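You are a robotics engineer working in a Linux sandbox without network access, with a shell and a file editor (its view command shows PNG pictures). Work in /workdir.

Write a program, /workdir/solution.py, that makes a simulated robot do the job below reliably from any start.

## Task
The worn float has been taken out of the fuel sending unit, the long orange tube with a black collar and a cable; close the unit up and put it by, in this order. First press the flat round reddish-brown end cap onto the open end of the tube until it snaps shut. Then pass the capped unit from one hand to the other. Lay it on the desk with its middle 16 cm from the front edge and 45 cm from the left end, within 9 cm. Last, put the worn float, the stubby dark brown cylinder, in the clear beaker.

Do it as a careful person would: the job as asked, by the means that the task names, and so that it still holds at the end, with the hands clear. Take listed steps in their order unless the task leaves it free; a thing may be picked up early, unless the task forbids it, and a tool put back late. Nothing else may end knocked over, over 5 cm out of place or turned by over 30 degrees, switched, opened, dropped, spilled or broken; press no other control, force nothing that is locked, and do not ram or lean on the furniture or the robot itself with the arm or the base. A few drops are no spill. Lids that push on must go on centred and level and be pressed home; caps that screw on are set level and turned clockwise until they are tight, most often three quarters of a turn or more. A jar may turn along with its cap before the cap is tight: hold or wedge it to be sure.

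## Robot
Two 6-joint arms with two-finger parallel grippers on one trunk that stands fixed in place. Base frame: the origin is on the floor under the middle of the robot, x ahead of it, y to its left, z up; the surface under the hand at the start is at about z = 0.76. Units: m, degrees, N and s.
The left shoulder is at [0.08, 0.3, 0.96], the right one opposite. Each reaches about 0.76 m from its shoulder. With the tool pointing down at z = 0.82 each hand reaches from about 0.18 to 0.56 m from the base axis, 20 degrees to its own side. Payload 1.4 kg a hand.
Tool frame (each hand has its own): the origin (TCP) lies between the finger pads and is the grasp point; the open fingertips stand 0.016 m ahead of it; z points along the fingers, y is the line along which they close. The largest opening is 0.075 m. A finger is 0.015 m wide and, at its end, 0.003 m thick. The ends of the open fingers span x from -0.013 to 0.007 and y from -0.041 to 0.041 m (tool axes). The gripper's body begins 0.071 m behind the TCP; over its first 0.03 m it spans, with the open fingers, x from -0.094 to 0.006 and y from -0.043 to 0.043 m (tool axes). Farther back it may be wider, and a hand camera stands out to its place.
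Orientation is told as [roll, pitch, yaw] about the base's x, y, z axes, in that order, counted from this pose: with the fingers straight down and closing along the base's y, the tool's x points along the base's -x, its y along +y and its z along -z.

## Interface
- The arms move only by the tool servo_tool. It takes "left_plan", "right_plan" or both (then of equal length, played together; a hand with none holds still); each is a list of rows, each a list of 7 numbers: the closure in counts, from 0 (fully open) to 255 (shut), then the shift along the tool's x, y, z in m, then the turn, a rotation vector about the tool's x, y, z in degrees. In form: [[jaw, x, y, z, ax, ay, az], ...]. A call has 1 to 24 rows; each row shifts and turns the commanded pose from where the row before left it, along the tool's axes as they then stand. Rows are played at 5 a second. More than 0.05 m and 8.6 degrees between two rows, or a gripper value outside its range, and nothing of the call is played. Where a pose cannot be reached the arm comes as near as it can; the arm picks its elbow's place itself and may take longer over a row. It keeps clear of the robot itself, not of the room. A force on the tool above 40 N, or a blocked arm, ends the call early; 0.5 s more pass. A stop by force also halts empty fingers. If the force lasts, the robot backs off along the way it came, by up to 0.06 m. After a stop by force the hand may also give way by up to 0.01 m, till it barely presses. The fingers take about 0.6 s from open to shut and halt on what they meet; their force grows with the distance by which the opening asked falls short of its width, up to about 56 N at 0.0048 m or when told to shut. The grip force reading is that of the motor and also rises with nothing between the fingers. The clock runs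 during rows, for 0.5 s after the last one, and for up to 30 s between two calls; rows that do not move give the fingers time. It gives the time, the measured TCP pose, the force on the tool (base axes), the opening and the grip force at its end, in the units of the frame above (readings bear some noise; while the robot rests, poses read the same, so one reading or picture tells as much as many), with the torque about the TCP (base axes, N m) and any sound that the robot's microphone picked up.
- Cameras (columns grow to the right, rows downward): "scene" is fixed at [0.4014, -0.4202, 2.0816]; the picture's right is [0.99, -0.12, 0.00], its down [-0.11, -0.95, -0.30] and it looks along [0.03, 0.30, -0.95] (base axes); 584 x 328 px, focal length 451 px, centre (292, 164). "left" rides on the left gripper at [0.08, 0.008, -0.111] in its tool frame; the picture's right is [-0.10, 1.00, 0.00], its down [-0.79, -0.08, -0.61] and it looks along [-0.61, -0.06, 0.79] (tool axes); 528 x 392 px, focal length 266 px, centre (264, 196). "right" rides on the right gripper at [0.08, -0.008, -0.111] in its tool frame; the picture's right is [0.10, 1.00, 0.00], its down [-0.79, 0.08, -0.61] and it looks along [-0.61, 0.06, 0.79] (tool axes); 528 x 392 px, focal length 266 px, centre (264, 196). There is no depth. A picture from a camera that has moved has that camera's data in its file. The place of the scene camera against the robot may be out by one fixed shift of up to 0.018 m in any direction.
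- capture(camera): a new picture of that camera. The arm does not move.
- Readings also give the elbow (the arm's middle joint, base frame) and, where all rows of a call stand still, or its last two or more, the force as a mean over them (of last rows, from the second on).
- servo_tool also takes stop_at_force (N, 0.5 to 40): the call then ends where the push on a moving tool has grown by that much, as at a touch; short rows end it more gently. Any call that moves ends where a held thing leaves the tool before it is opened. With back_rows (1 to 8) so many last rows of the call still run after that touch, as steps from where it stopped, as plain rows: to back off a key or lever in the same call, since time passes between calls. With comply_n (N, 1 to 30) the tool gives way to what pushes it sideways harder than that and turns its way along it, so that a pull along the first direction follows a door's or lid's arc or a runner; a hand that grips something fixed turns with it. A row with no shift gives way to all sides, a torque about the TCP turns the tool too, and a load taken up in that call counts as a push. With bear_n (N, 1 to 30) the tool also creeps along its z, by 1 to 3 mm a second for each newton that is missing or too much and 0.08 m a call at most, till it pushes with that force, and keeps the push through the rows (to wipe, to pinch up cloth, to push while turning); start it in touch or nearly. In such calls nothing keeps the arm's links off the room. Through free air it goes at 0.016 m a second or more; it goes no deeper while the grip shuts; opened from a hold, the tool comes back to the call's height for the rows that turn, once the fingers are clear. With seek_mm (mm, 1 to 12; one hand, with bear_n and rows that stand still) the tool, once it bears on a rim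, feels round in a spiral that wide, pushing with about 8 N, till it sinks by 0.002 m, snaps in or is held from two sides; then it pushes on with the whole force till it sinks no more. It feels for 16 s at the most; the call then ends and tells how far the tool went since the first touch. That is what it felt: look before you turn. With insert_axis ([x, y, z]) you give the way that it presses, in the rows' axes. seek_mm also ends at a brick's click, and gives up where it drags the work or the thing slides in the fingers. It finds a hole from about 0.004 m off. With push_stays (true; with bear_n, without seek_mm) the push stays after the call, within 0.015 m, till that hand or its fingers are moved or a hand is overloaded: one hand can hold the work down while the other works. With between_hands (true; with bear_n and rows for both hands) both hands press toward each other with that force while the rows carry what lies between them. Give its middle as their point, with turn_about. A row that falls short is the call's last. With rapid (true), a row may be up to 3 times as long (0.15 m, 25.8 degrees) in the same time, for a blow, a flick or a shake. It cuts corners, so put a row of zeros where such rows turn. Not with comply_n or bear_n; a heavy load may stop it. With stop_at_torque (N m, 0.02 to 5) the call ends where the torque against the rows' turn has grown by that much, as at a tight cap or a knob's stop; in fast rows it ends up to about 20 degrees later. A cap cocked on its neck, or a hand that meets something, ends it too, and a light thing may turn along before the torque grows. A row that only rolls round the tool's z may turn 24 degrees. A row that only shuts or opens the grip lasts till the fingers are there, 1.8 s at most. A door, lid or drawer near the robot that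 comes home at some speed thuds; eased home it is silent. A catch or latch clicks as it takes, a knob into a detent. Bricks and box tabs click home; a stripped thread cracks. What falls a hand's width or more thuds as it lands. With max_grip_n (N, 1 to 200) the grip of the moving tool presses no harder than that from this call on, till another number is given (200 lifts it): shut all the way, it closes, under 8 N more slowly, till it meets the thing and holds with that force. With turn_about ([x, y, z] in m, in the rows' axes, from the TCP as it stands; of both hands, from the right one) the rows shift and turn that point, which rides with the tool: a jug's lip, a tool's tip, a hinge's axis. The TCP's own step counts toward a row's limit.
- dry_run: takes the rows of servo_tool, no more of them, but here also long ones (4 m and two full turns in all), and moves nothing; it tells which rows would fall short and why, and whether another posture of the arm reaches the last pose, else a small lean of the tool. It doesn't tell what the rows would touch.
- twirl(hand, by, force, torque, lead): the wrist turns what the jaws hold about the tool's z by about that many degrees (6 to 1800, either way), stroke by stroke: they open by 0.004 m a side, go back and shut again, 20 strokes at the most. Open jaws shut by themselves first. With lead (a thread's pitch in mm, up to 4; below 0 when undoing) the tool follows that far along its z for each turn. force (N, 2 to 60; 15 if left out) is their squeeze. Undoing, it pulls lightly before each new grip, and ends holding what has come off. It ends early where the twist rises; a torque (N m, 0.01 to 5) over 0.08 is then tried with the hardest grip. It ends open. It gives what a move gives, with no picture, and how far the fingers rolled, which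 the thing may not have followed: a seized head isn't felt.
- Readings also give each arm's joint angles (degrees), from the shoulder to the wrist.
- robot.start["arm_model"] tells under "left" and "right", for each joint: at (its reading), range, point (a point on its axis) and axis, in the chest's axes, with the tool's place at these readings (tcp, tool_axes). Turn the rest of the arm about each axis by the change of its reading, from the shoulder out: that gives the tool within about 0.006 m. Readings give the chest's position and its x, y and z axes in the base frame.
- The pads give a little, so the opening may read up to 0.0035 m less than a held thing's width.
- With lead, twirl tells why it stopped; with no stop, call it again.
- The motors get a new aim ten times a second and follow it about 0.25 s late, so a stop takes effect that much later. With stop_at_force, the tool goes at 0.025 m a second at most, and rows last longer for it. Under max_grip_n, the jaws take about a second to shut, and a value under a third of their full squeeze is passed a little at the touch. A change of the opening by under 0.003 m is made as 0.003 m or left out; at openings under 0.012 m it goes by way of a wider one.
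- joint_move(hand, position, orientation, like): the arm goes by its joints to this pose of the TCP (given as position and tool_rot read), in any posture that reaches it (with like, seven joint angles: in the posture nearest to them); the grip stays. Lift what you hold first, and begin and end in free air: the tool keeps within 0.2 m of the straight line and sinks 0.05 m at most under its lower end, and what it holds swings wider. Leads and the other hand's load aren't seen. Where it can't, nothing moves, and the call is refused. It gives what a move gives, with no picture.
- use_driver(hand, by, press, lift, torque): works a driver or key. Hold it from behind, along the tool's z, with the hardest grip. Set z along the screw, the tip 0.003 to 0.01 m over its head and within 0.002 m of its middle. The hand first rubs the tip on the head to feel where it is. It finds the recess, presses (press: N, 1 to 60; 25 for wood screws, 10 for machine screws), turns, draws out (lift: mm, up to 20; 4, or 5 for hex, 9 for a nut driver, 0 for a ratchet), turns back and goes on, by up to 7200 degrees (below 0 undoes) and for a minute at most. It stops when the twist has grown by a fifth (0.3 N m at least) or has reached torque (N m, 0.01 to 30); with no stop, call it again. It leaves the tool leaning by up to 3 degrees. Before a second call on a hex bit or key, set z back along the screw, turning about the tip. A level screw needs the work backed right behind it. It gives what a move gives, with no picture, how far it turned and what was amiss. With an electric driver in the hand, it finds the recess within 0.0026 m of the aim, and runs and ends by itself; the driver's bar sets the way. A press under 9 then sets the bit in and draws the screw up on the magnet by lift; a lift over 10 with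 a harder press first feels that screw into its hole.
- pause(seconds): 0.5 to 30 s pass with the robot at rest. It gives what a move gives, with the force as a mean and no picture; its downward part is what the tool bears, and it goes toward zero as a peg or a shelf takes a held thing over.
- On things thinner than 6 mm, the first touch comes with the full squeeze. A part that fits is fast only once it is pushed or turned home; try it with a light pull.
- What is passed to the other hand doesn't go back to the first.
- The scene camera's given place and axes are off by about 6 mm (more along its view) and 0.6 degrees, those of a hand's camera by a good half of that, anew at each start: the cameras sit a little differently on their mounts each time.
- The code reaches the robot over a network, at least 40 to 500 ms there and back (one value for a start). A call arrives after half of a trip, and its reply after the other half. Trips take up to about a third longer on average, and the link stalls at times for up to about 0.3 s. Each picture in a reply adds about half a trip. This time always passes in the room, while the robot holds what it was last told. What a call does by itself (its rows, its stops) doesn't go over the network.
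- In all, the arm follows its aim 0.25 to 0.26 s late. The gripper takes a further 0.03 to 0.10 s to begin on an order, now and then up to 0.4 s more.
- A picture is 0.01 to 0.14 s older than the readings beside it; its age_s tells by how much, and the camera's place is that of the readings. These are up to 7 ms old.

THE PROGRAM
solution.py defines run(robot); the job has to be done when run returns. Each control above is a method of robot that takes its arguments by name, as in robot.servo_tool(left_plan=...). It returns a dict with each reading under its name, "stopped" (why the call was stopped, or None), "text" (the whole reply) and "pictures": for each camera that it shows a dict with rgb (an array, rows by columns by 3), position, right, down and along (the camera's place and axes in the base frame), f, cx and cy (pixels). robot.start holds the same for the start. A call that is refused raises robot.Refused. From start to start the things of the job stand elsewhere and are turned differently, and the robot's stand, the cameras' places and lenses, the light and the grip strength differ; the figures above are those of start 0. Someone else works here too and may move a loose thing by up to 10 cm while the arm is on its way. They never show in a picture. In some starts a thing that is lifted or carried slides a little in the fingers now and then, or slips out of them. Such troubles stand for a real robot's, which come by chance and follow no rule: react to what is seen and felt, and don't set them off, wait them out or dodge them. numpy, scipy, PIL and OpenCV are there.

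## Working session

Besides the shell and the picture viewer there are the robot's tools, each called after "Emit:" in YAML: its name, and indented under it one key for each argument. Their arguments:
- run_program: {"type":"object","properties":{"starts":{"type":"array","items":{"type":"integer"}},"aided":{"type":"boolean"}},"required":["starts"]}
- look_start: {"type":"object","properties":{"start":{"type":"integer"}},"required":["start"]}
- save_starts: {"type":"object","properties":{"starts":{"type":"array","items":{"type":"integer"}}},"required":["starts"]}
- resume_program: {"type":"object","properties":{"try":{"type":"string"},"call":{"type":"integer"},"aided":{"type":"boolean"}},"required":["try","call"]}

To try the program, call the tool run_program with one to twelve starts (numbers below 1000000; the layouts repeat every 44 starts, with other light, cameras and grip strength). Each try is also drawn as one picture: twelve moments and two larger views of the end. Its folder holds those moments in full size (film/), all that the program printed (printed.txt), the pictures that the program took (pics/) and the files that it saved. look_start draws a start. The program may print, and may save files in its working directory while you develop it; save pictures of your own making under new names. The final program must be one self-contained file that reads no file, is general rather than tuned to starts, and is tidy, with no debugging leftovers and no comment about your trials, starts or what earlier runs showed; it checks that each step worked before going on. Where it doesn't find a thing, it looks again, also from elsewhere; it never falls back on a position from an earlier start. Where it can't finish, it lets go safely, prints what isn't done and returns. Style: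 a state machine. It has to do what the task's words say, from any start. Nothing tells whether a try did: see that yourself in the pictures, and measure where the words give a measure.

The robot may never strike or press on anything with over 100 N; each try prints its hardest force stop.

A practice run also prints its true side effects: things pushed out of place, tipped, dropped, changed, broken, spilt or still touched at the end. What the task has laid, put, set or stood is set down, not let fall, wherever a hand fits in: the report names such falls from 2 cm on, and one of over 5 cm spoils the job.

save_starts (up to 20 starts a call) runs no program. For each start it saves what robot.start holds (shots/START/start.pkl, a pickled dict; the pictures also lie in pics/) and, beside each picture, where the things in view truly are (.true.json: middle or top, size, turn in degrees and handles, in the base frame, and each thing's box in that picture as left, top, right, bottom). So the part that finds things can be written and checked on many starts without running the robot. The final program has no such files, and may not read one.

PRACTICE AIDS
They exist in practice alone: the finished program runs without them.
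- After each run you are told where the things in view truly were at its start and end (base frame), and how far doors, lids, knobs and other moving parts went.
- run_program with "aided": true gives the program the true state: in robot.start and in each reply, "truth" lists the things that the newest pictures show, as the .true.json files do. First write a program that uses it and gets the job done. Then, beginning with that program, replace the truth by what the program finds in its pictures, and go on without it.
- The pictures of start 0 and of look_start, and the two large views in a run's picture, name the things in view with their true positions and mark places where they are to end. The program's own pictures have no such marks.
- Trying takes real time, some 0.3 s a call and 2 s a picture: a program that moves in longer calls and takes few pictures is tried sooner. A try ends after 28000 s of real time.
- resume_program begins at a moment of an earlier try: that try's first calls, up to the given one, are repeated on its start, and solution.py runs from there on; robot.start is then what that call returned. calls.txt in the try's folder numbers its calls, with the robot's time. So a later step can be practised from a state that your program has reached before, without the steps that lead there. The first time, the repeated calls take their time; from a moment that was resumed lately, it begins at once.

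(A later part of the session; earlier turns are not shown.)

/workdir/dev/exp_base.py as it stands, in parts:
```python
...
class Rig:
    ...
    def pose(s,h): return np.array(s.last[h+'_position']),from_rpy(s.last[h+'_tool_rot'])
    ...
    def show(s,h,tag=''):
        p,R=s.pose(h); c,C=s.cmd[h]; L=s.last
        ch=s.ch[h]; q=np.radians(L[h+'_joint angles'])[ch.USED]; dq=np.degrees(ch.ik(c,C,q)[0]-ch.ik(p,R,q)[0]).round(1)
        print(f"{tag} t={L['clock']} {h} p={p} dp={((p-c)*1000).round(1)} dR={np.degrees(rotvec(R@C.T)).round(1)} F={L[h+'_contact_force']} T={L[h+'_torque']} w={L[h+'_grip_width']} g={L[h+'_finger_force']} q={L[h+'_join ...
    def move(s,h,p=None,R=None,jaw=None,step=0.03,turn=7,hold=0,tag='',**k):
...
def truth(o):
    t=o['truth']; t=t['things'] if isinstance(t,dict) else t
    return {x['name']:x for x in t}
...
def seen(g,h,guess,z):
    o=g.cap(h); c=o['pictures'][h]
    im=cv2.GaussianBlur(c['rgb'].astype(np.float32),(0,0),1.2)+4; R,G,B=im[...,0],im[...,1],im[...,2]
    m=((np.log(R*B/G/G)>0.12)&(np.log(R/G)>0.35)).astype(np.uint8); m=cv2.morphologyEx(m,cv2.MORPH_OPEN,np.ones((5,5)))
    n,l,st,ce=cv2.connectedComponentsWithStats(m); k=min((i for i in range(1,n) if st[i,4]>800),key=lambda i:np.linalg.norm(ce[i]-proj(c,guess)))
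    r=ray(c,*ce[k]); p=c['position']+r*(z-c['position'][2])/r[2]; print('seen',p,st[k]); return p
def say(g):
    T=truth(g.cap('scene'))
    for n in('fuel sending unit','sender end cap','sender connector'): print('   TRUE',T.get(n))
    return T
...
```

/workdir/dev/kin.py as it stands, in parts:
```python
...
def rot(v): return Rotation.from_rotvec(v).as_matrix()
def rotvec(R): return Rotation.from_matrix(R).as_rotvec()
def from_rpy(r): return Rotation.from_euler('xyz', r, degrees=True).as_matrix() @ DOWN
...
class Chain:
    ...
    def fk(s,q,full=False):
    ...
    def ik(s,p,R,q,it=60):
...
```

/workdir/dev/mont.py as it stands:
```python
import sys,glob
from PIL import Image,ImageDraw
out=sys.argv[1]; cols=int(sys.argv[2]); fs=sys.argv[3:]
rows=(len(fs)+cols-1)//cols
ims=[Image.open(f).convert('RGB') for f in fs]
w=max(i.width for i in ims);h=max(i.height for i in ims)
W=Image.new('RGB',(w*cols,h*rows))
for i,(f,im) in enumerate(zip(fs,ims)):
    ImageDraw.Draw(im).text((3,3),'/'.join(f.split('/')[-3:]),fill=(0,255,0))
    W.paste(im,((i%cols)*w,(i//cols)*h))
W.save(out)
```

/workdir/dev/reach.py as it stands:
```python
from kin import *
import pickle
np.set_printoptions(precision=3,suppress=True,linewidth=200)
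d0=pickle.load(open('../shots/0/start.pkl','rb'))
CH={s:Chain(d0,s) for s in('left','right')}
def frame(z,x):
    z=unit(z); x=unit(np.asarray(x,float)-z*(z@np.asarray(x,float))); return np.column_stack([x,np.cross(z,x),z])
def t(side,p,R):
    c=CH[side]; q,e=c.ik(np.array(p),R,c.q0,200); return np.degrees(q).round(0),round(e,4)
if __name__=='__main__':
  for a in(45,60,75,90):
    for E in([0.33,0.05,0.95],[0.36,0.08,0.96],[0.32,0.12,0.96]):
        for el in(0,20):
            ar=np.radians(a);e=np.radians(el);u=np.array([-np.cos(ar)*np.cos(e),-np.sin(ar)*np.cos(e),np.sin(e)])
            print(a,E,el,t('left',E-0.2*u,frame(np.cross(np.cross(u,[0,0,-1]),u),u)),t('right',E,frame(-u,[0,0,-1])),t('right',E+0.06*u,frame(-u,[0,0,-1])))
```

View /workdir/runs/010_start0/film.png

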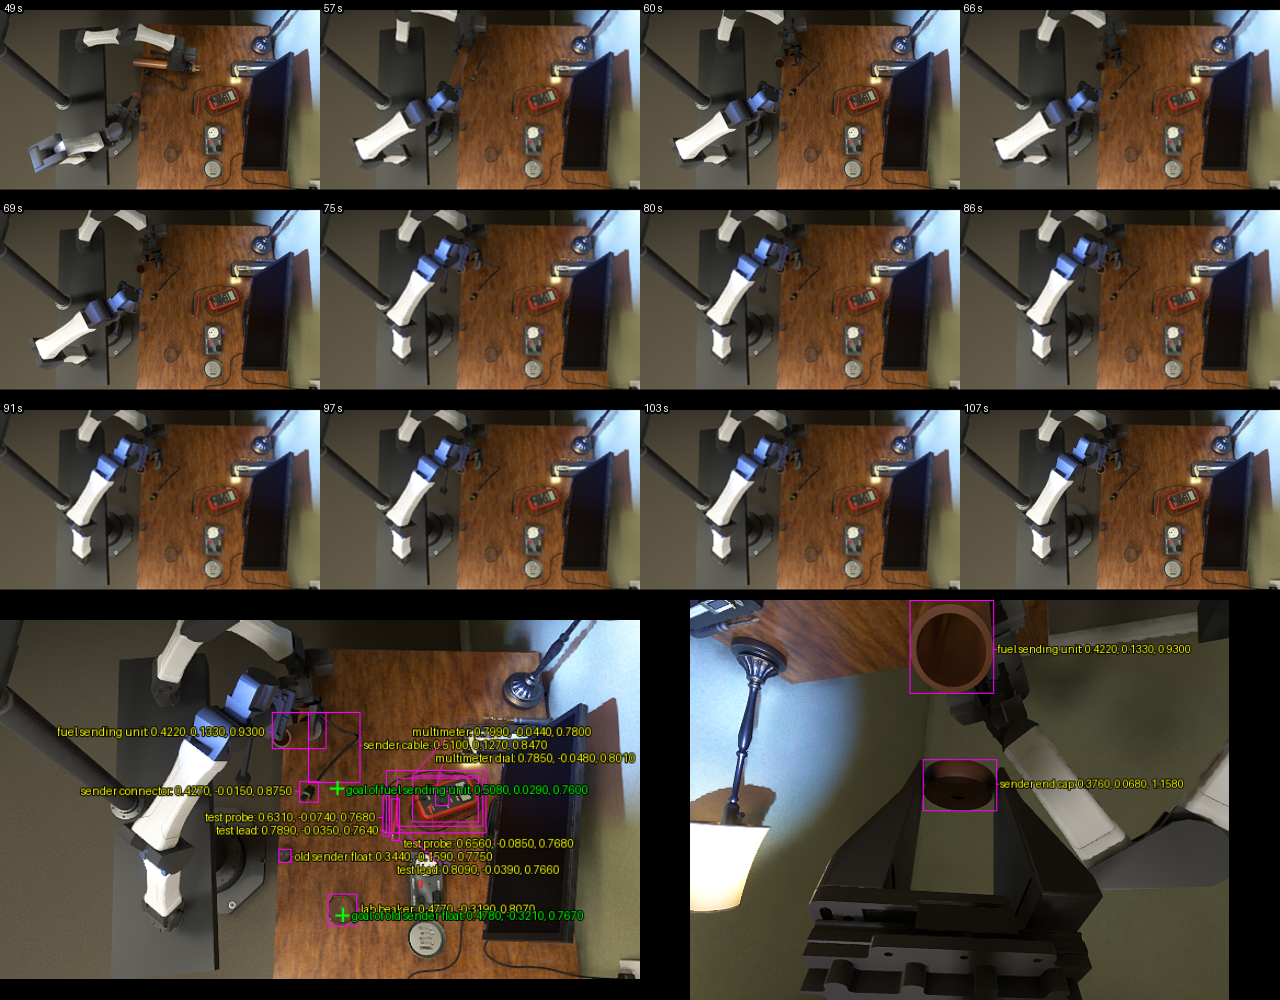

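```bash
cd /workdir/dev && cat > t_mate2.py <<'EOF'
from reach import *
for el in (58,65):
 for az in (50,65,80):
  for foot in ([.47,.2],[.45,.14],[.50,.14],[.43,.08]):
    ar=np.radians(az);e=np.radians(el);u=np.array([-np.cos(ar)*np.cos(e),-np.sin(ar)*np.cos(e),np.sin(e)]); E=np.array(foot+[.765])+0.383*u
    R=frame(-u,[0,0,-1])@rot([0,-np.radians(20),0])
    out=[]
    for roll in (0,30,60):
        L=rot(u*np.radians(roll))@frame(np.cross(np.cross(u,[0,0,-1]),u),u); q,e_=t('left',E-0.19*u,L); out.append(str(q.astype(int)) if e_<0.001 else 'x')
    print(el,az,foot,E.round(2),'R',t('right',E+0.015*u,R)[0].astype(int),t('right',E+0.07*u,R)[0].astype(int)[2],'L',*out)
EOF
python t_mate2.py
```

```text
58 50 [0.47, 0.2] [0.34 0.04 1.09] R [51  2 88 38 91  1] 79 L x [  2  35 102  51  28  65] x
58 50 [0.45, 0.14] [ 0.32 -0.02  1.09] R [ 47 -11  99  39  87  -2] 90 L x [ 12  28 112  28  28  86] x
58 50 [0.5, 0.14] [ 0.37 -0.02  1.09] R [40 -3 92 39 82 -6] 83 L x [10 38 96 37 28 83] x
58 50 [0.43, 0.08] [ 0.3  -0.08  1.09] R [ 40 -22 107  43  82  -6] 96 L [23 54 66 86 36 60] [ 22  26 119   7  31 105] x
58 65 [0.47, 0.2] [0.38 0.02 1.09] R [ 38   7  82  43  69 -18] 72 L [ 6 53 67 87 37 57] [  4  25 119  12  30 100] x
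58 65 [0.45, 0.14] [ 0.36 -0.04  1.09] R [ 31  -4  92  45  64 -23] 81 L [14 47 77 73 34 70] [ 14  22 127  -7  36 116] x
58 65 [0.5, 0.14] [ 0.41 -0.04  1.09] R [ 27   6  82  47  61 -26] 70 L [13 61 51 87 34 67] [ 13  30 113   1  34 114] x
58 65 [0.43, 0.08] [ 0.34 -0.1   1.09] R [ 22 -12  98  51  57 -30] 86 L [22 43 83 57 32 85] x x
58 80 [0.47, 0.2] [0.43 0.   1.09] R [ 28  23  59  60  52 -38] 40 L [ 5 43 84 60 32 81] x x
58 80 [0.45, 0.14] [ 0.41 -0.06  1.09] R [ 21  13  71  62  48 -45] 54 L [14 38 94 43 32 97] x x
58 80 [0.5, 0.14] [ 0.46 -0.06  1.09] R [ 19  27  52  70  46 -48] 24 L [12 48 74 54 32 94] x x
58 80 [0.43, 0.08] [ 0.39 -0.12  1.09] R [ 13   7  77  70  43 -56] 59 L [ 23  35  99  27  34 113] x x
65 50 [0.47, 0.2] [0.37 0.08 1.11] R [51 22 53 60 91  1] 29 L x [-1 42 92 66 23 55] x
65 50 [0.45, 0.14] [0.35 0.02 1.11] R [47  7 72 56 88 -2] 57 L x [  8  33 106  39  21  79] x
65 50 [0.5, 0.14] [0.4  0.02 1.11] R [42 16 61 58 84 -6] 43 L x [ 7 43 89 49 21 77] x
65 50 [0.43, 0.08] [ 0.33 -0.04  1.11] R [42 -5 85 56 84 -6] 70 L x [ 18  28 116  10  24 104] x
65 65 [0.47, 0.2] [0.4  0.05 1.11] R [ 42  27  44  66  74 -17] 2 L x [  1  28 116  17  23  98] x
65 65 [0.45, 0.14] [ 0.38 -0.01  1.11] R [ 37  12  65  61  70 -21] 46 L [11 53 70 85 29 59] x x
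65 65 [0.5, 0.14] [ 0.43 -0.01  1.11] R [ 32  25  48  67  67 -25] 2 L x [  9  32 111   0  27 116] x
65 65 [0.43, 0.08] [ 0.36 -0.07  1.11] R [ 30   2  77  62  66 -27] 60 L [19 47 79 66 26 76] x x
65 80 [0.47, 0.2] [0.44 0.04 1.11] R [ 34  40  25  78  60 -36] 25 L [ 2 47 79 70 26 71] x x
65 80 [0.45, 0.14] [ 0.42 -0.02  1.11] R [ 29  30  38  80  57 -41] 25 L [10 40 92 47 25 91] x x
65 80 [0.5, 0.14] [ 0.47 -0.02  1.11] R [ 26  40  25  80  55 -45] 25 L [ 9 51 72 59 25 88] x x
65 80 [0.43, 0.08] [ 0.4  -0.08  1.11] R [ 22  17  56  79  53 -49] 16 L [ 19  35 101  25  27 111] x x
```

```bash
cd /workdir && cat >> dev/exp_base.py <<'EOF'
BAND=np.radians([0.15,0.55,0.3,0.2,0.3,0.3])
def joints(g,h): return np.radians(g.last[h+'_joint angles'])[Chain.USED]
def settle(g,h,p,R,tol=0.0012,n=6):
    ch=g.ch[h]; show=g.show; g.show=lambda *a,**k:None; errs=[]
    for i in range(n):
        q=ch.ik(*g.pose(h),joints(g,h))[0]; qt=ch.ik(p,R,q)[0]; d=qt-q
        g.move(h,*ch.fk(qt+BAND*np.clip(d/np.radians(0.15),-1,1)*(1+0.1*i)))
        e=np.linalg.norm(g.pose(h)[0]-p); errs.append(round(e*1e3,1))
        if e<tol: break
    g.show=show; print('settle',h,*errs,np.degrees(rotvec(g.pose(h)[1]@R.T)).round(1))
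EOF
cat > dev/e7.py <<'EOF'
def main(robot):
    g=Rig(robot); T=truth(robot.start); show=g.show; g.show=lambda *a,**k:None
    cap=np.array(T['sender end cap']['centre'])
    R=from_rpy([0,-20,25])
    g.move('right',g.cmd['right'][0]+[0,0,0.03])
    g.move('right',cap+[0,0,0.12],R)
    settle(g,'right',cap+[0,0,0.04],R)
    p=seen(g,'right',cap,0.765)
    settle(g,'right',p+[0,0,0.022],R)
    p=seen(g,'right',cap,0.765)
    settle(g,'right',p-R@[0.001,0,0.012],R)
    g.cap('right')
    g.move('right',jaw=255,max_grip_n=20); g.cap('right')
    g.move('right',jaw=255,max_grip_n=200); show('right')
    g.move('right',g.cmd['right'][0]+[-0.03,0,0.12]); g.cap('right')
    ar=np.radians(58);e=np.radians(58);u=np.array([-np.cos(ar)*np.cos(e),-np.sin(ar)*np.cos(e),np.sin(e)]); E=np.array([.47,.19,.765])+0.383*u
    R=frame(-u,[0,0,-1])@rot([0,-np.radians(21),0]); L=rot(u*np.radians(25))@frame(np.cross(np.cross(u,[0,0,-1]),u),u)
    g.move('right',[0.34,-0.15,1.12],R); g.cap('right')
    t=T['fuel sending unit']; a=np.radians(t['yaw']-25); ax=np.array([np.cos(a),np.sin(a),-0.05]); G=np.array(t['centre'])
    g.move('left',[0.43,0.2,0.89],frame([0,0,-1],ax))
    L0=frame(np.cross(np.cross(ax,[0,0,-1]),ax),ax)
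    settle(g,'left',G+[0,0,0.05],L0,n=2); g.cap('left')
    settle(g,'left',G+[0,0,-0.005],L0,n=3); g.cap('left')
    g.move('left',jaw=255); g.cap('left'); say(g)
    g.move('left',[0.46,0.2,0.87]); g.cap('left'); say(g)
    g.move('left',[0.40,0.2,0.95],from_rpy([0,0,70])); g.cap('left')
    g.move('left',E-0.19*u+[0,0,0.03],L); g.cap('left'); say(g)
    for i in range(8):
        g.move('left',g.cmd['left'][0]+[0,0,-0.008],hold=1); show('left')
        if i%2: say(g); g.cap('left')
    g.move('right',E+0.08*u,R); g.cap('right')
EOF
cat dev/kin.py dev/vis.py dev/exp_base.py dev/e7.py > solution.py
```

```text
(no output)
```

Emit:
run_program:
  starts: [0]
  aided: true

```text
start 0: the program ran to its end; ended at 52 s after 56 calls; force stops 0; side effects: sender is still touched; sender/cap is still touched; picture: runs/012_start0/film.png
truly, at the start (base frame, m): fuel sending unit middle [0.51, 0.187, 0.794], turned -166.0 degrees; desk front top [0.438, -0.315, 0.76], turned -97.0 degrees; old sender float middle [0.344, -0.159, 0.775], turned 79.0 degrees; lab beaker middle [0.477, -0.319, 0.807], turned -64.0 degrees; sender connector middle [0.409, 0.159, 0.767], turned 60.0 degrees; connector latch middle [0.391, 0.151, 0.767], turned to -0.0 degrees (shut 0.0, open 14.0); sender end cap middle [0.467, -0.067, 0.765], turned -97.0 degrees; sender cable middle [0.561, 0.098, 0.782]; fuse holder cap middle [0.682, -0.315, 0.821], turned -97.0 degrees; tester switch middle [0.686, -0.275, 0.814], turned to -10.0 degrees (shut -10.0, open 10.0); fuel gauge tester middle [0.716, -0.267, 0.795], turned -97.0 degrees; fuse dish middle [0.689, -0.41, 0.77], turned -97.0 degrees; smoked five amp fuse middle [0.686, -0.432, 0.767], turned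 -97.0 degrees; test probe middle [0.631, -0.074, 0.768], turned 101.0 degrees; test probe middle [0.656, -0.085, 0.768], turned 97.0 degrees; tester battery middle [0.764, -0.227, 0.796], turned -97.0 degrees
truly, at the end (base frame, m): fuel sending unit middle [0.415, 0.104, 0.906], turned 90.0 degrees; desk front top [0.438, -0.315, 0.76], turned -97.0 degrees; old sender float middle [0.344, -0.159, 0.775], turned 79.0 degrees; lab beaker middle [0.547, -0.339, 0.807], turned -67.0 degrees; sender end cap middle [0.343, -0.001, 1.157], turned -59.0 degrees; sender cable middle [0.509, 0.104, 0.826]; sender connector middle [0.417, -0.038, 0.815], turned 136.0 degrees; test probe middle [0.631, -0.074, 0.768], turned 101.0 degrees; test probe middle [0.656, -0.085, 0.768], turned 97.0 degrees; black lead plug middle [0.732, -0.045, 0.797], turned -77.0 degrees; red lead plug middle [0.746, -0.079, 0.797], turned -77.0 degrees; multimeter dial middle [0.785, -0.048, 0.801], turned to 0.0 degrees (shut 0.0, open 135.0); test lead middle [0.789, -0.035, 0.764]; multimeter middle [0.799, -0.044, 0.78], turned -77.0 degrees; test lead middle [0.809, -0.039, 0.766]
truly, parts that move: connector latch turns from 0 (shut) to 14 (open) degrees: -0 at the start, -0 to -0 on the way, -0 at the end; tester switch turns from -10 (shut) to 10 (open) degrees: -10 at the start, -10 to -10 on the way, -10 at the end; multimeter dial turns from 0 (shut) to 135 (open) degrees: 0 at the start, 0 to 0 on the way, 0 at the end; fuel gauge needle turns from 0 (shut) to 100 (open) degrees: -0 at the start, -0 to -0 on the way, -0 at the end; caliper slider slides from 0 (shut) to 150 (open) mm: 0 at the start, 0 to 0 on the way, 0 at the end
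  -0.2 -0.5 -3.1 -0. ] []
 t=44.0 left p=[0.4149 0.1071 0.9233] dp=[-0.9  3.8 -3.4] dR=[2.9 0.4 0.2] F=[-1.0, 0.9, 2.1] T=[0.32, 0.06, 0.04] w=0.0435 g=55.2 q=[4.5, 32.2, 0.0, 104.1, 41.6, 31.6, 78.3] dq=[ 0.2  0.6  0.3 -1.7 -2.9  0.2] []
   TRUE {'name': 'fuel sending unit', 'centre': [0.412, 0.112, 0.925], 'size': [0.077, 0.069, 0.383], 'yaw': 86.0, 'tilt': 35, 'foot_top_z': [0.74, 1.11]}
   TRUE {'name': 'sender end cap', 'centre': [0.345, -0.129, 1.118], 'size': [0.045, 0.045, 0.01], 'yaw': -60.0, 'tilt': 32, 'foot_top_z': [1.097, 1.138]}
   TRUE {'name': 'sender connector', 'centre': [0.404, -0.038, 0.858], 'size': [0.022, 0.015, 0.07], 'yaw': 137.0, 'tilt': 93, 'foot_top_z': [0.845, 0.872]}
 t=45.7 left p=[0.4157 0.106  0.9216] dp=[-0.1  2.7  2.9] dR=[1.8 0.1 0.2] F=[-0.4, 0.8, 2.9] T=[0.24, 0.06, 0.08] w=0.0435 g=55.0 q=[4.5, 32.7, 0.0, 104.5, 40.2, 30.5, 78.4] dq=[ 0.2  1.   0.5 -1.9 -1.8  0.2] []
 t=46.8 left p=[0.4172 0.1045 0.9192] dp=[1.4 1.2 8.5] dR=[ 0.5 -0.6  0.1] F=[-1.3, 1.1, 3.6] T=[0.34, 0.06, 0.03] w=0.0435 g=55.3 q=[4.6, 33.6, 0.0, 104.7, 38.4, 29.2, 78.4] dq=[ 0.1  1.3  0.6 -1.4 -0.5  0.1] []
   TRUE {'name': 'fuel sending unit', 'centre': [0.414, 0.109, 0.921], 'size': [0.077, 0.069, 0.383], 'yaw': 88.0, 'tilt': 37, 'foot_top_z': [0.739, 1.104]}
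   TRUE {'name': 'sender end cap', 'centre': [0.344, -0.129, 1.118], 'size': [0.045, 0.045, 0.01], 'yaw': -60.0, 'tilt': 32, 'foot_top_z': [1.097, 1.138]}
   TRUE {'name': 'sender connector', 'centre': [0.406, -0.038, 0.85], 'size': [0.022, 0.015, 0.07], 'yaw': 135.0, 'tilt': 90, 'foot_top_z': [0.838, 0.862]}
 t=48.5 left p=[0.4184 0.1024 0.915 ] dp=[ 2.6 -0.9 12.3] dR=[-0.6 -1.3 -0.1] F=[-0.7, 0.2, 4.3] T=[0.1, 0.02, 0.0] w=0.0435 g=55.7 q=[4.8, 34.5, 0.0, 105.1, 36.3, 28.2, 78.4] dq=[-0.   1.4  0.7 -0.8  0.5  0. ] []
 t=49.6 left p=[0.4191 0.1017 0.9038] dp=[ 3.3 -1.6  9.1] dR=[-0.4 -2.1 -0.3] F=[1.2, 0.6, 2.4] T=[0.02, -0.04, -0.03] w=0.0435 g=55.2 q=[4.9, 35.9, 0.0, 105.7, 33.7, 28.5, 78.3] dq=[-0.2  1.1  0.4  0.4  0.3  0.2] []
   TRUE {'name': 'fuel sending unit', 'centre': [0.415, 0.104, 0.907], 'size': [0.077, 0.069, 0.383], 'yaw': 90.0, 'tilt': 45, 'foot_top_z': [0.736, 1.077]}
   TRUE {'name': 'sender end cap', 'centre': [0.345, -0.129, 1.118], 'size': [0.045, 0.045, 0.01], 'yaw': -60.0, 'tilt': 32, 'foot_top_z': [1.097, 1.138]}
   TRUE {'name': 'sender connector', 'centre': [0.423, -0.042, 0.814], 'size': [0.022, 0.015, 0.07], 'yaw': 138.0, 'tilt': 83, 'foot_top_z': [0.799, 0.829]}
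```

```bash
cd /workdir && R=$(ls -d runs/* | tail -1); cut -c1-250 $R/printed.txt | grep -v "end cap"; ls $R/pics/*.png | grep -v scene | xargs python dev/mont.py v/m.png 4; tail -3 $R/calls.txt
```

```text
settle right 1.6 1.9 1.6 1.2 [-0.2 -0.4 -0.2]
seen [ 0.4618 -0.0732  0.765 ] [ 233   90   67   63 2915]
settle right 1.6 0.5 [-0.2 -0.1 -0.2]
seen [ 0.4603 -0.0751  0.765 ] [ 230  127   70   52 2605]
settle right 0.8 [-0.1 -0.  -0.1]
 t=15.4 right p=[ 0.456  -0.0763  0.7749] dp=[0.9 1.9 3.6] dR=[ 0.1 -0.3 -0. ] F=[-3.0, -2.1, 0.5] T=[0.06, -0.05, -0.01] w=0.0429 g=55.5 q=[29.6, 43.6, 0.0, 92.6, 24.1, 91.3, 4.1] dq=[-0.2  0.4  0.2 -0.2 -0.1 -0.2] []
settle left 2.6 2.1 [-0.1 -0.  -0. ]
settle left 2.8 1.3 0.4 [ 0.   0.1 -0. ]
   TRUE {'name': 'fuel sending unit', 'centre': [0.511, 0.187, 0.794], 'size': [0.077, 0.069, 0.383], 'yaw': -163.0, 'tilt': 93, 'foot_top_z': [0.744, 0.844]}
   TRUE {'name': 'sender connector', 'centre': [0.409, 0.159, 0.767], 'size': [0.022, 0.015, 0.07], 'yaw': 60.0, 'tilt': 90, 'foot_top_z': [0.76, 0.775]}
   TRUE {'name': 'fuel sending unit', 'centre': [0.456, 0.2, 0.862], 'size': [0.077, 0.069, 0.383], 'yaw': -107.0, 'tilt': 90, 'foot_top_z': [0.821, 0.902]}
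   TRUE {'name': 'sender connector', 'centre': [0.359, 0.167, 0.766], 'size': [0.022, 0.015, 0.07], 'yaw': 65.0, 'tilt': 74, 'foot_top_z': [0.748, 0.784]}
   TRUE {'name': 'fuel sending unit', 'centre': [0.412, 0.112, 0.949], 'size': [0.077, 0.069, 0.383], 'yaw': 85.0, 'tilt': 35, 'foot_top_z': [0.764, 1.135]}
   TRUE {'name': 'sender connector', 'centre': [0.402, -0.038, 0.878], 'size': [0.022, 0.015, 0.07], 'yaw': 137.0, 'tilt': 92, 'foot_top_z': [0.865, 0.89]}
 t=40.1 left p=[0.4139 0.107  0.9407] dp=[ -1.9   3.7 -10. ] dR=[3.2 0.5 0.2] F=[-0.3, 1.0, -1.1] T=[0.03, 0.01, -0.02] w=0.0435 g=55.4 q=[4.6, 30.1, 0.0, 102.7, 45.3, 31.9, 78.3] dq=[ 0.2  0.1 -0.4 -0.6 -3.2  0.1] []
 t=41.2 left p=[0.4147 0.1071 0.9328] dp=[-1.1  3.8 -9.9] dR=[3.2 0.5 0.3] F=[-0.2, 0.5, -0.9] T=[0.02, 0.06, -0.07] w=0.0435 g=55.4 q=[4.6, 31.0, 0.0, 103.2, 43.8, 31.9, 78.3] dq=[ 0.2  0.  -0.3 -0.5 -3.1  0. ] []
   TRUE {'name': 'fuel sending unit', 'centre': [0.412, 0.112, 0.934], 'size': [0.077, 0.069, 0.383], 'yaw': 85.0, 'tilt': 35, 'foot_top_z': [0.749, 1.119]}
   TRUE {'name': 'sender connector', 'centre': [0.406, -0.04, 0.868], 'size': [0.022, 0.015, 0.07], 'yaw': 138.0, 'tilt': 94, 'foot_top_z': [0.855, 0.882]}
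 t=43.0 left p=[0.415  0.1069 0.9249] dp=[-0.8  3.6 -9.8] dR=[3.2 0.5 0.3] F=[2.3, 1.1, -1.3] T=[0.03, 0.09, -0.03] w=0.0435 g=55.0 q=[4.6, 32.0, 0.0, 103.7, 42.3, 31.9, 78.3] dq=[ 0.2 -0.  -0.2 -0.5 -3.1 -0. ] []
 t=44.0 left p=[0.4149 0.1071 0.9233] dp=[-0.9  3.8 -3.4] dR=[2.9 0.4 0.2] F=[-1.0, 0.9, 2.1] T=[0.32, 0.06, 0.04] w=0.0435 g=55.2 q=[4.5, 32.2, 0.0, 104.1, 41.6, 31.6, 78.3] dq=[ 0.2  0.6  0.3 -1.7 -2.9  0.2] []
   TRUE {'name': 'fuel sending unit', 'centre': [0.412, 0.112, 0.925], 'size': [0.077, 0.069, 0.383], 'yaw': 86.0, 'tilt': 35, 'foot_top_z': [0.74, 1.11]}
   TRUE {'name': 'sender connector', 'centre': [0.404, -0.038, 0.858], 'size': [0.022, 0.015, 0.07], 'yaw': 137.0, 'tilt': 93, 'foot_top_z': [0.845, 0.872]}
 t=45.7 left p=[0.4157 0.106  0.9216] dp=[-0.1  2.7  2.9] dR=[1.8 0.1 0.2] F=[-0.4, 0.8, 2.9] T=[0.24, 0.06, 0.08] w=0.0435 g=55.0 q=[4.5, 32.7, 0.0, 104.5, 40.2, 30.5, 78.4] dq=[ 0.2  1.   0.5 -1.9 -1.8  0.2] []
 t=46.8 left p=[0.4172 0.1045 0.9192] dp=[1.4 1.2 8.5] dR=[ 0.5 -0.6  0.1] F=[-1.3, 1.1, 3.6] T=[0.34, 0.06, 0.03] w=0.0435 g=55.3 q=[4.6, 33.6, 0.0, 104.7, 38.4, 29.2, 78.4] dq=[ 0.1  1.3  0.6 -1.4 -0.5  0.1] []
   TRUE {'name': 'fuel sending unit', 'centre': [0.414, 0.109, 0.921], 'size': [0.077, 0.069, 0.383], 'yaw': 88.0, 'tilt': 37, 'foot_top_z': [0.739, 1.104]}
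   TRUE {'name': 'sender connector', 'centre': [0.406, -0.038, 0.85], 'size': [0.022, 0.015, 0.07], 'yaw': 135.0, 'tilt': 90, 'foot_top_z': [0.838, 0.862]}
 t=48.5 left p=[0.4184 0.1024 0.915 ] dp=[ 2.6 -0.9 12.3] dR=[-0.6 -1.3 -0.1] F=[-0.7, 0.2, 4.3] T=[0.1, 0.02, 0.0] w=0.0435 g=55.7 q=[4.8, 34.5, 0.0, 105.1, 36.3, 28.2, 78.4] dq=[-0.   1.4  0.7 -0.8  0.5  0. ] []
 t=49.6 left p=[0.4191 0.1017 0.9038] dp=[ 3.3 -1.6  9.1] dR=[-0.4 -2.1 -0.3] F=[1.2, 0.6, 2.4] T=[0.02, -0.04, -0.03] w=0.0435 g=55.2 q=[4.9, 35.9, 0.0, 105.7, 33.7, 28.5, 78.3] dq=[-0.2  1.1  0.4  0.4  0.3  0.2] []
   TRUE {'name': 'fuel sending unit', 'centre': [0.415, 0.104, 0.907], 'size': [0.077, 0.069, 0.383], 'yaw': 90.0, 'tilt': 45, 'foot_top_z': [0.736, 1.077]}
   TRUE {'name': 'sender connector', 'centre': [0.423, -0.042, 0.814], 'size': [0.022, 0.015, 0.07], 'yaw': 138.0, 'tilt': 83, 'foot_top_z': [0.799, 0.829]}
54 50.1 s capture
55 51.9 s servo_tool
56 52.1 s capture
```

View /workdir/v/m.png

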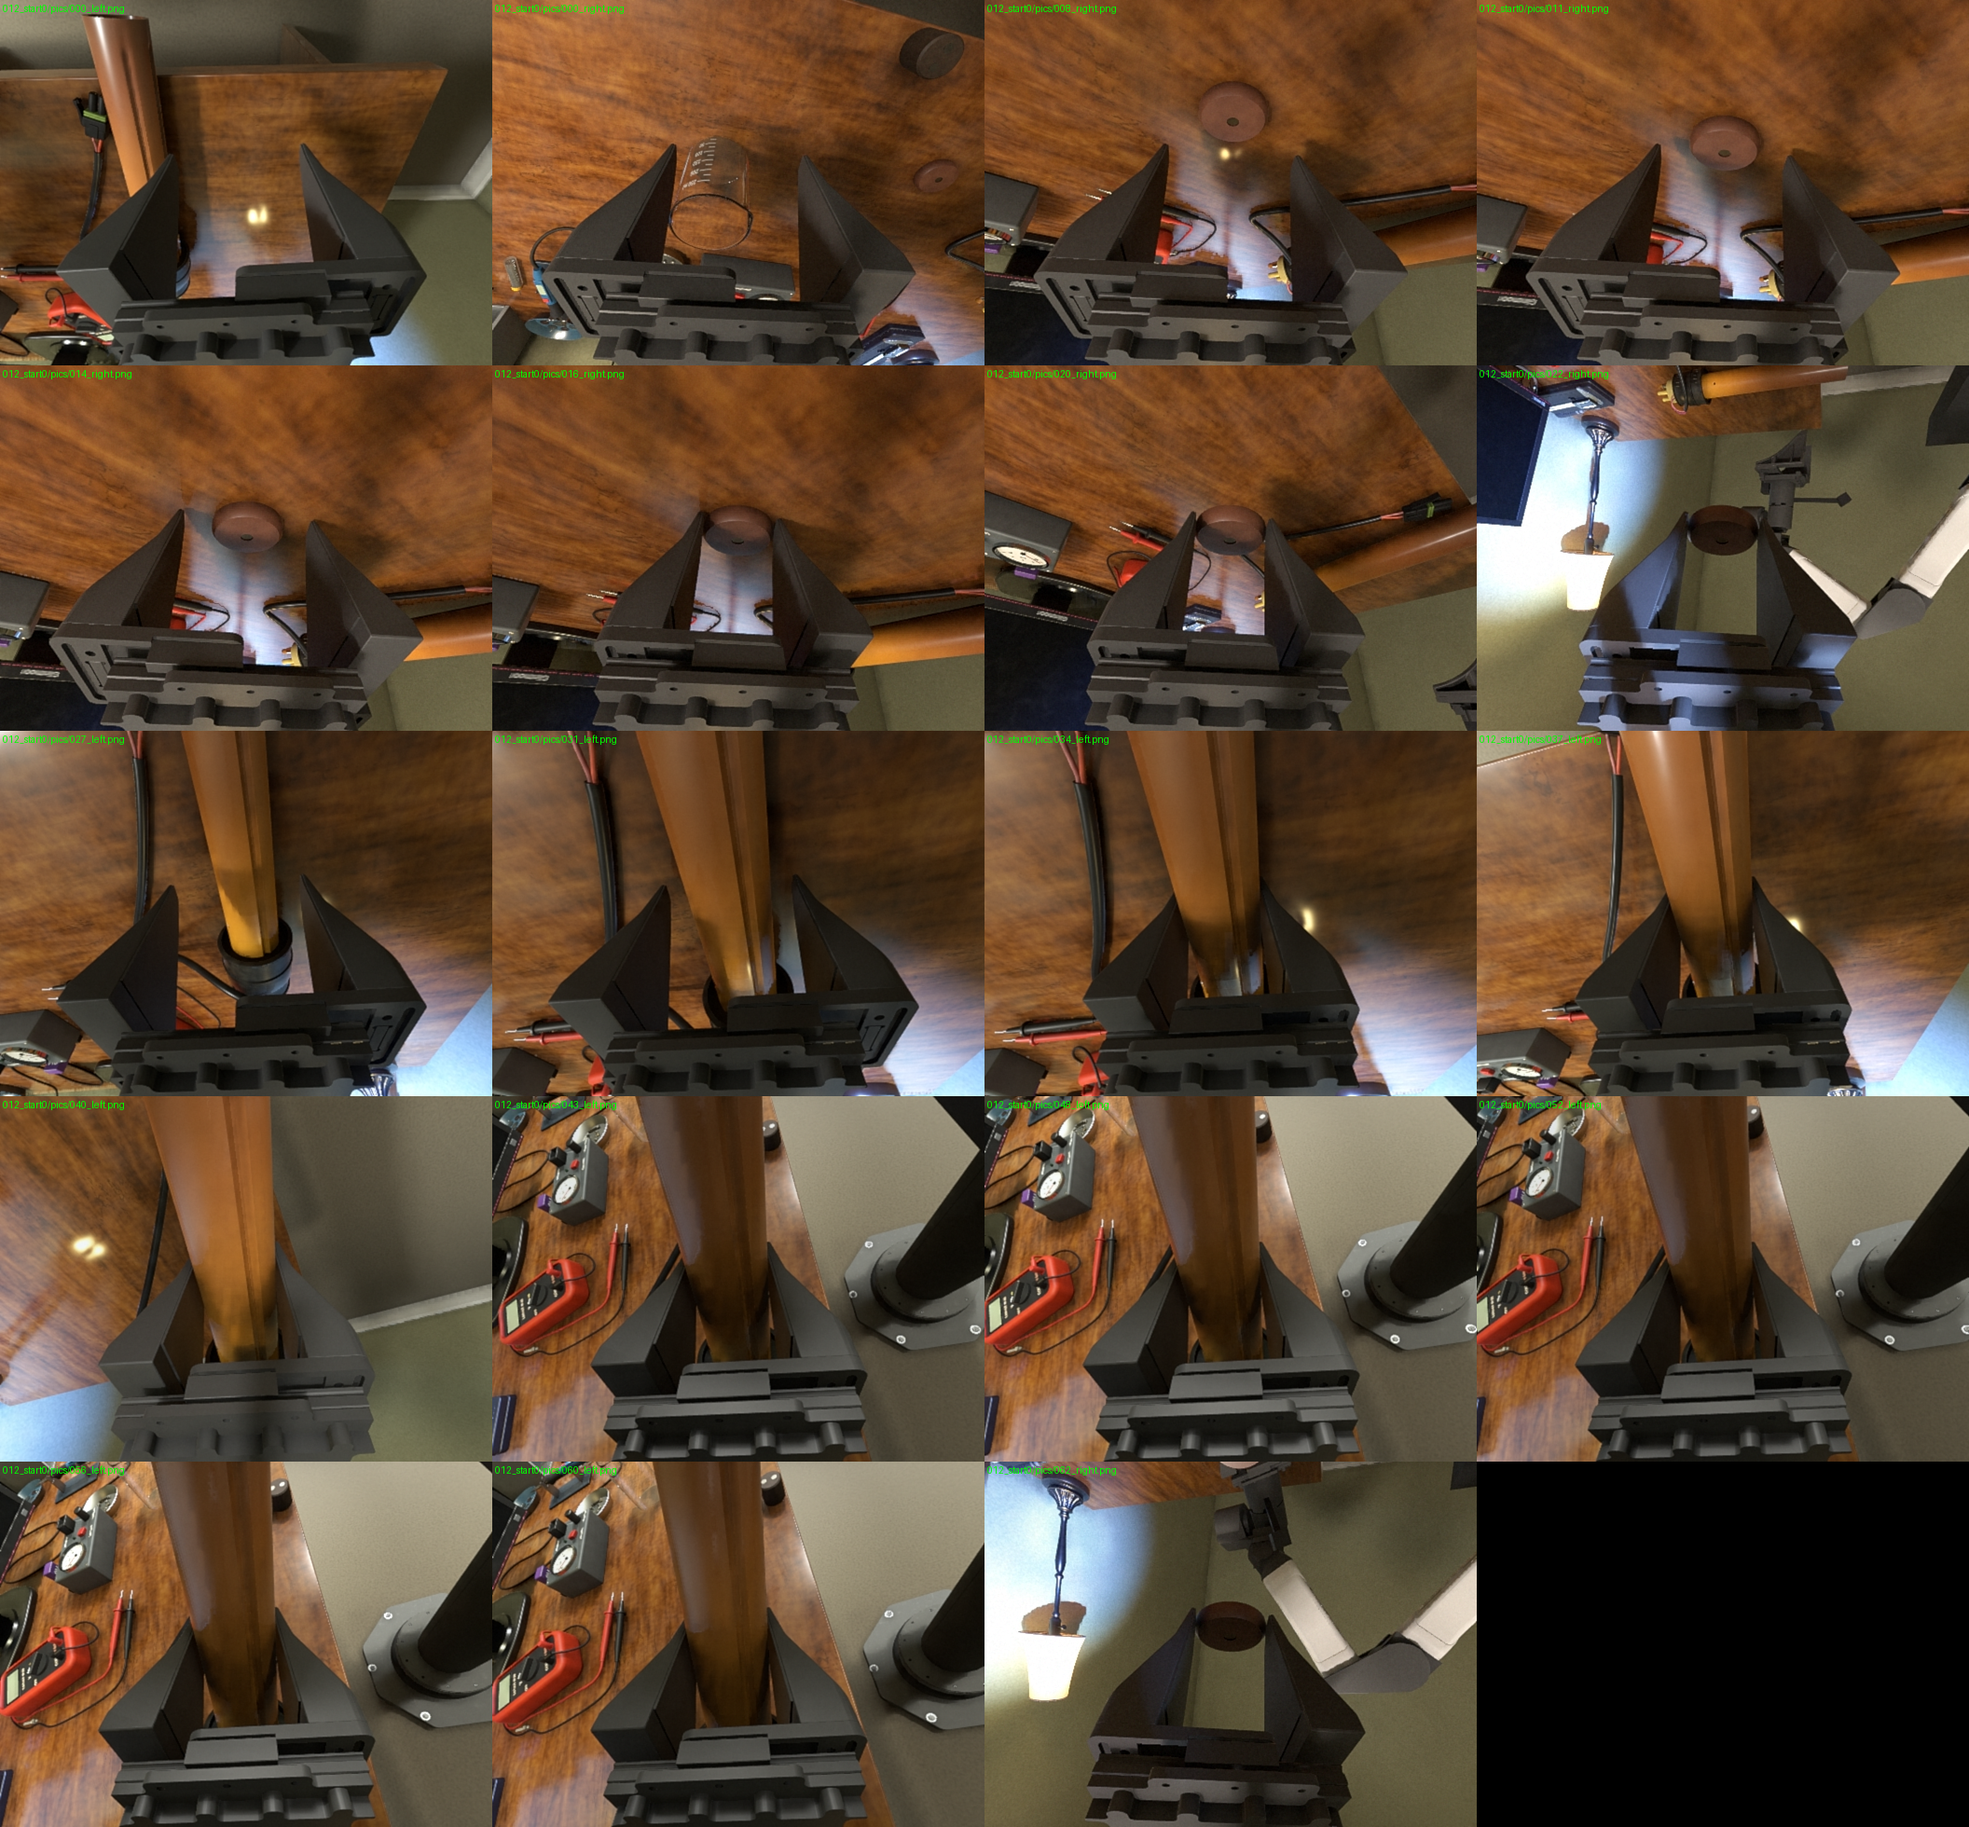

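```bash
cd /workdir && cut -c1-330 runs/009_start0/printed.txt | grep -v TRUE | tail -16
```

```text
LOOK cap [-15.1   0.3  17.1] [22.7  1.3] 0.9 off [0.7 0.8 2.3] [-1.2  0.7] 0.57
 t=81.2 right p=[0.3685 0.0294 0.9925] dp=[4.1 3.4 5.3] dR=[ 0.2 -1.  -0.5] F=[-0.1, 0.7, 2.0] T=[-0.04, 0.05, -0.03] w=0.04 g=49.6 q=[32.5, 7.4, 0.0, 136.7, -47.6, 46.2, -6.4] dq=[-0.4 -0.1  1.  -0.1 -1.   0.3] []
LOOK cap [-15.   -0.1  17. ] [22.6  1.3] 0.9 off [5.7 0.5 7. ] [1.2 0. ] 0.72
 t=83.0 right p=[0.3669 0.0292 0.9867] dp=[2.9 3.3 5.3] dR=[ 0.6 -0.6 -0.3] F=[0.7, -0.1, 1.2] T=[0.03, 0.02, 0.03] w=0.04 g=50.3 q=[32.7, 7.6, 0.0, 136.7, -46.4, 46.0, -6.9] dq=[-0.3 -0.2  0.8  0.4 -0.5 -0.3] []
LOOK cap [-15.   -0.1  16.8] [23.   1.4] 0.86 off [-0.3 -0.9  4.5] [-0.2 -0.6] 0.63
 t=83.0 left p=[0.4098 0.2269 0.903 ] dp=[0. 0. 0.] dR=[0. 0. 0.] F=[-3.4, -0.3, -2.3] T=[-0.06, 0.11, -0.02] w=0.0432 g=55.7 q=[-7.7, 30.4, 0.0, 95.1, 64.9, 59.8, 69.2] dq=[0. 0. 0. 0. 0. 0.] ['taken']
 t=87.1 right p=[0.3718 0.0378 0.9763] dp=[ 7.8 11.9 -5.1] dR=[ 0.3 -0.5 -1. ] F=[-4.1, -8.4, 2.2] T=[0.08, -0.01, 0.05] w=0.04 g=49.5 q=[33.8, 10.8, 0.0, 135.7, -48.3, 47.8, -6.9] dq=[-1.4 -3.2  1.8  2.3 -2.3 -0.4] []
 t=87.1 left p=[0.4153 0.2345 0.8995] dp=[ 5.5  7.6 -3.5] dR=[ 1.3 -1.4  0.6] F=[-4.4, 1.9, -4.2] T=[-0.41, 0.14, 0.03] w=0.0432 g=56.0 q=[-8.4, 30.4, 0.0, 95.1, 63.3, 60.9, 69.2] dq=[ 0.7 -0.   0.1  1.5 -1.1 -0. ] []
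LOOK cap [-15.   -0.2  16.9] [22.   1.2] 0.85 off [-6.4 -0.5 -5.9] [1.5 0.7] 0.57
 t=90.9 right p=[0.3835 0.0631 0.9708] dp=[ 19.5  37.2 -10.6] dR=[ 1.4 -2.3 -1.4] F=[-5.3, -11.4, 4.8] T=[0.02, -0.01, 0.07] w=0.04 g=48.5 q=[36.3, 16.8, 0.0, 131.7, -52.6, 50.7, -6.6] dq=[-3.9 -9.3  5.7  6.8 -5.3 -0.8] []
 t=90.9 left p=[0.4252 0.2541 0.889 ] dp=[ 15.4  27.2 -14. ] dR=[ 6.  -3.7  1.7] F=[-4.4, 5.9, -5.0] T=[-0.39, 0.1, 0.03] w=0.0432 g=55.3 q=[-9.8, 30.4, 0.0, 95.1, 60.1, 65.2, 69.5] dq=[ 2.1  0.   0.   4.7 -5.4 -0.4] []
LOOK cap [-15.    0.2  16.7] [21.8  1.4] 0.81 off [ -0.7  -1.1 -29.7] [1.1 1.8] 0.45
 t=94.7 right p=[0.3999 0.1106 1.0006] dp=[35.9 84.7 19.2] dR=[ 8.6 -9.1 -0.1] F=[-7.0, -16.4, 8.7] T=[0.19, 0.03, 0.31] w=0.0386 g=52.7 q=[39.9, 24.5, 0.0, 122.9, -62.4, 53.0, -4.8] dq=[ -7.5 -17.   14.6  16.4  -7.6  -2.4] []
 t=94.7 left p=[0.4362 0.2707 0.881 ] dp=[ 26.4  43.8 -22. ] dR=[ 9.3 -5.5  2.9] F=[0.1, 10.8, -6.9] T=[-0.25, 0.05, 0.0] w=0.0429 g=54.8 q=[-11.0, 31.1, 0.0, 94.4, 57.7, 68.0, 69.8] dq=[ 3.3 -0.6  0.7  7.2 -8.2 -0.7] []
LOOK cap [-16.5   0.3  15.4] [22.   1.2] 0.24 off [ 41.1   0.8 -72.7] [11.2  5.2] 0.29
 t=96.9 right p=[0.386  0.1198 0.9424] dp=[ 22.   93.9 -39. ] dR=[ 1.2 -1.3  0.2] F=[-0.4, -0.3, 0.9] T=[0.05, 0.0, 0.04] w=0.0745 g=0.1 q=[42.2, 28.1, 0.0, 122.6, -54.6, 55.1, -5.4] dq=[ -9.9 -20.6  14.9   8.7  -9.6  -1.9] ['heard: thud, thud']
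```

```bash
cd /workdir && cat > dev/e8.py <<'EOF'
def main(robot):
    g=Rig(robot); g.show=lambda *a,**k:None; D=[]; rng=np.random.default_rng(0)
    for h,p,R in(('right',[0.40,-0.22,0.775],from_rpy([0,0,0])),('left',[0.42,0.36,0.775],from_rpy([0,0,60]))):
        ch=g.ch[h]; p=np.array(p)
        g.move(h,p+[0,0,0.12],R,jaw=255); g.move(h,p)
        for i in range(36):
            d=0.004+0.05*min(i,35-i)/18
            g.move(h,p+[*(rng.uniform(-0.5,0.5,2)*d),-d],R@rot(rng.normal(size=3)*d*1.5),hold=2)
            L=g.last; D.append((h,g.cmd[h],g.pose(h),joints(g,h),np.r_[L[h+'_contact_force'],L[h+'_torque']],L['stopped'],L['text']))
        g.move(h,p+[0,0,0.12],R)
    pickle.dump(D,open('D.pkl','wb'))
EOF
cat dev/kin.py dev/vis.py dev/exp_base.py dev/e8.py > solution.py
cat > dev/t_k.py <<'EOF'
from reach import *
import glob
D=pickle.load(open(sorted(glob.glob('../runs/*/D.pkl'))[-1],'rb'))
for h in('right','left'):
    X=[];Y=[]
    for hh,c,p,q,w,st,tx in D:
        if hh!=h: continue
        if st or 'reach' in tx: print(st,tx[-200:])
        ch=CH[h]; q=ch.ik(*p,q)[0]; qc=ch.ik(*c,q)[0]; J=ch.fk(q,True)[2]; X.append(qc-q); Y.append(-J.T@w)
    X=np.array(X);Y=np.array(Y)
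    print(np.c_[np.degrees(X),Y][10:24].round(2))
    A=np.linalg.lstsq(X,Y,rcond=None)[0].T; print(A.round(0),(Y-X@A.T).std(0))
EOF
```

```text
(no output)
```

Emit:
run_program:
  starts: [0]
  aided: true

```text
start 0: the program ran to its end; ended at 112 s after 78 calls; force stops 0; side effects: none; picture: runs/013_start0/film.png
truly, at the start (base frame, m): fuel sending unit middle [0.51, 0.187, 0.794], turned -166.0 degrees; desk front top [0.438, -0.315, 0.76], turned -97.0 degrees; old sender float middle [0.344, -0.159, 0.775], turned 79.0 degrees; lab beaker middle [0.477, -0.319, 0.807], turned -64.0 degrees; sender connector middle [0.409, 0.159, 0.767], turned 60.0 degrees; connector latch middle [0.391, 0.151, 0.767], turned to -0.0 degrees (shut 0.0, open 14.0); sender end cap middle [0.467, -0.067, 0.765], turned -97.0 degrees; sender cable middle [0.561, 0.098, 0.782]; fuse holder cap middle [0.682, -0.315, 0.821], turned -97.0 degrees; tester switch middle [0.686, -0.275, 0.814], turned to -10.0 degrees (shut -10.0, open 10.0); fuel gauge tester middle [0.716, -0.267, 0.795], turned -97.0 degrees; fuse dish middle [0.689, -0.41, 0.77], turned -97.0 degrees; smoked five amp fuse middle [0.686, -0.432, 0.767], turned -97.0 degrees; test probe middle [0.631, -0.074, 0.768], turned 101.0 degrees; test probe middle [0.656, -0.085, 0.768], turned 97.0 degrees; tester battery middle [0.764, -0.227, 0.796], turned -97.0 degrees
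truly, at the end (base frame, m): fuel sending unit middle [0.51, 0.187, 0.794], turned -166.0 degrees; desk front top [0.438, -0.315, 0.76], turned -97.0 degrees; old sender float middle [0.344, -0.159, 0.775], turned 79.0 degrees; lab beaker middle [0.477, -0.319, 0.807], turned -64.0 degrees; sender end cap middle [0.467, -0.067, 0.765], turned -97.0 degrees; sender connector middle [0.409, 0.159, 0.767], turned 60.0 degrees; connector latch middle [0.391, 0.151, 0.767], turned to -0.0 degrees (shut 0.0, open 14.0); tester switch middle [0.686, -0.275, 0.814], turned to -10.0 degrees (shut -10.0, open 10.0); fuse holder cap middle [0.682, -0.315, 0.821], turned -97.0 degrees; test probe middle [0.631, -0.074, 0.768], turned 101.0 degrees; sender cable middle [0.561, 0.098, 0.782]; test probe middle [0.656, -0.085, 0.768], turned 97.0 degrees; fuel gauge tester middle [0.716, -0.267, 0.795], turned -97.0 degrees; one amp fuse middle [0.692, -0.385, 0.767], turned -102.0 degrees; one amp fuse middle [0.694, -0.397, 0.767], turned -97.0 degrees; five amp fuse middle [0.689, -0.408, 0.767], turned -92.0 degrees
truly, parts that move: connector latch turns from 0 (shut) to 14 (open) degrees: -0 at the start, -0 to -0 on the way, -0 at the end; tester switch turns from -10 (shut) to 10 (open) degrees: -10 at the start, -10 to -10 on the way, -10 at the end
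```

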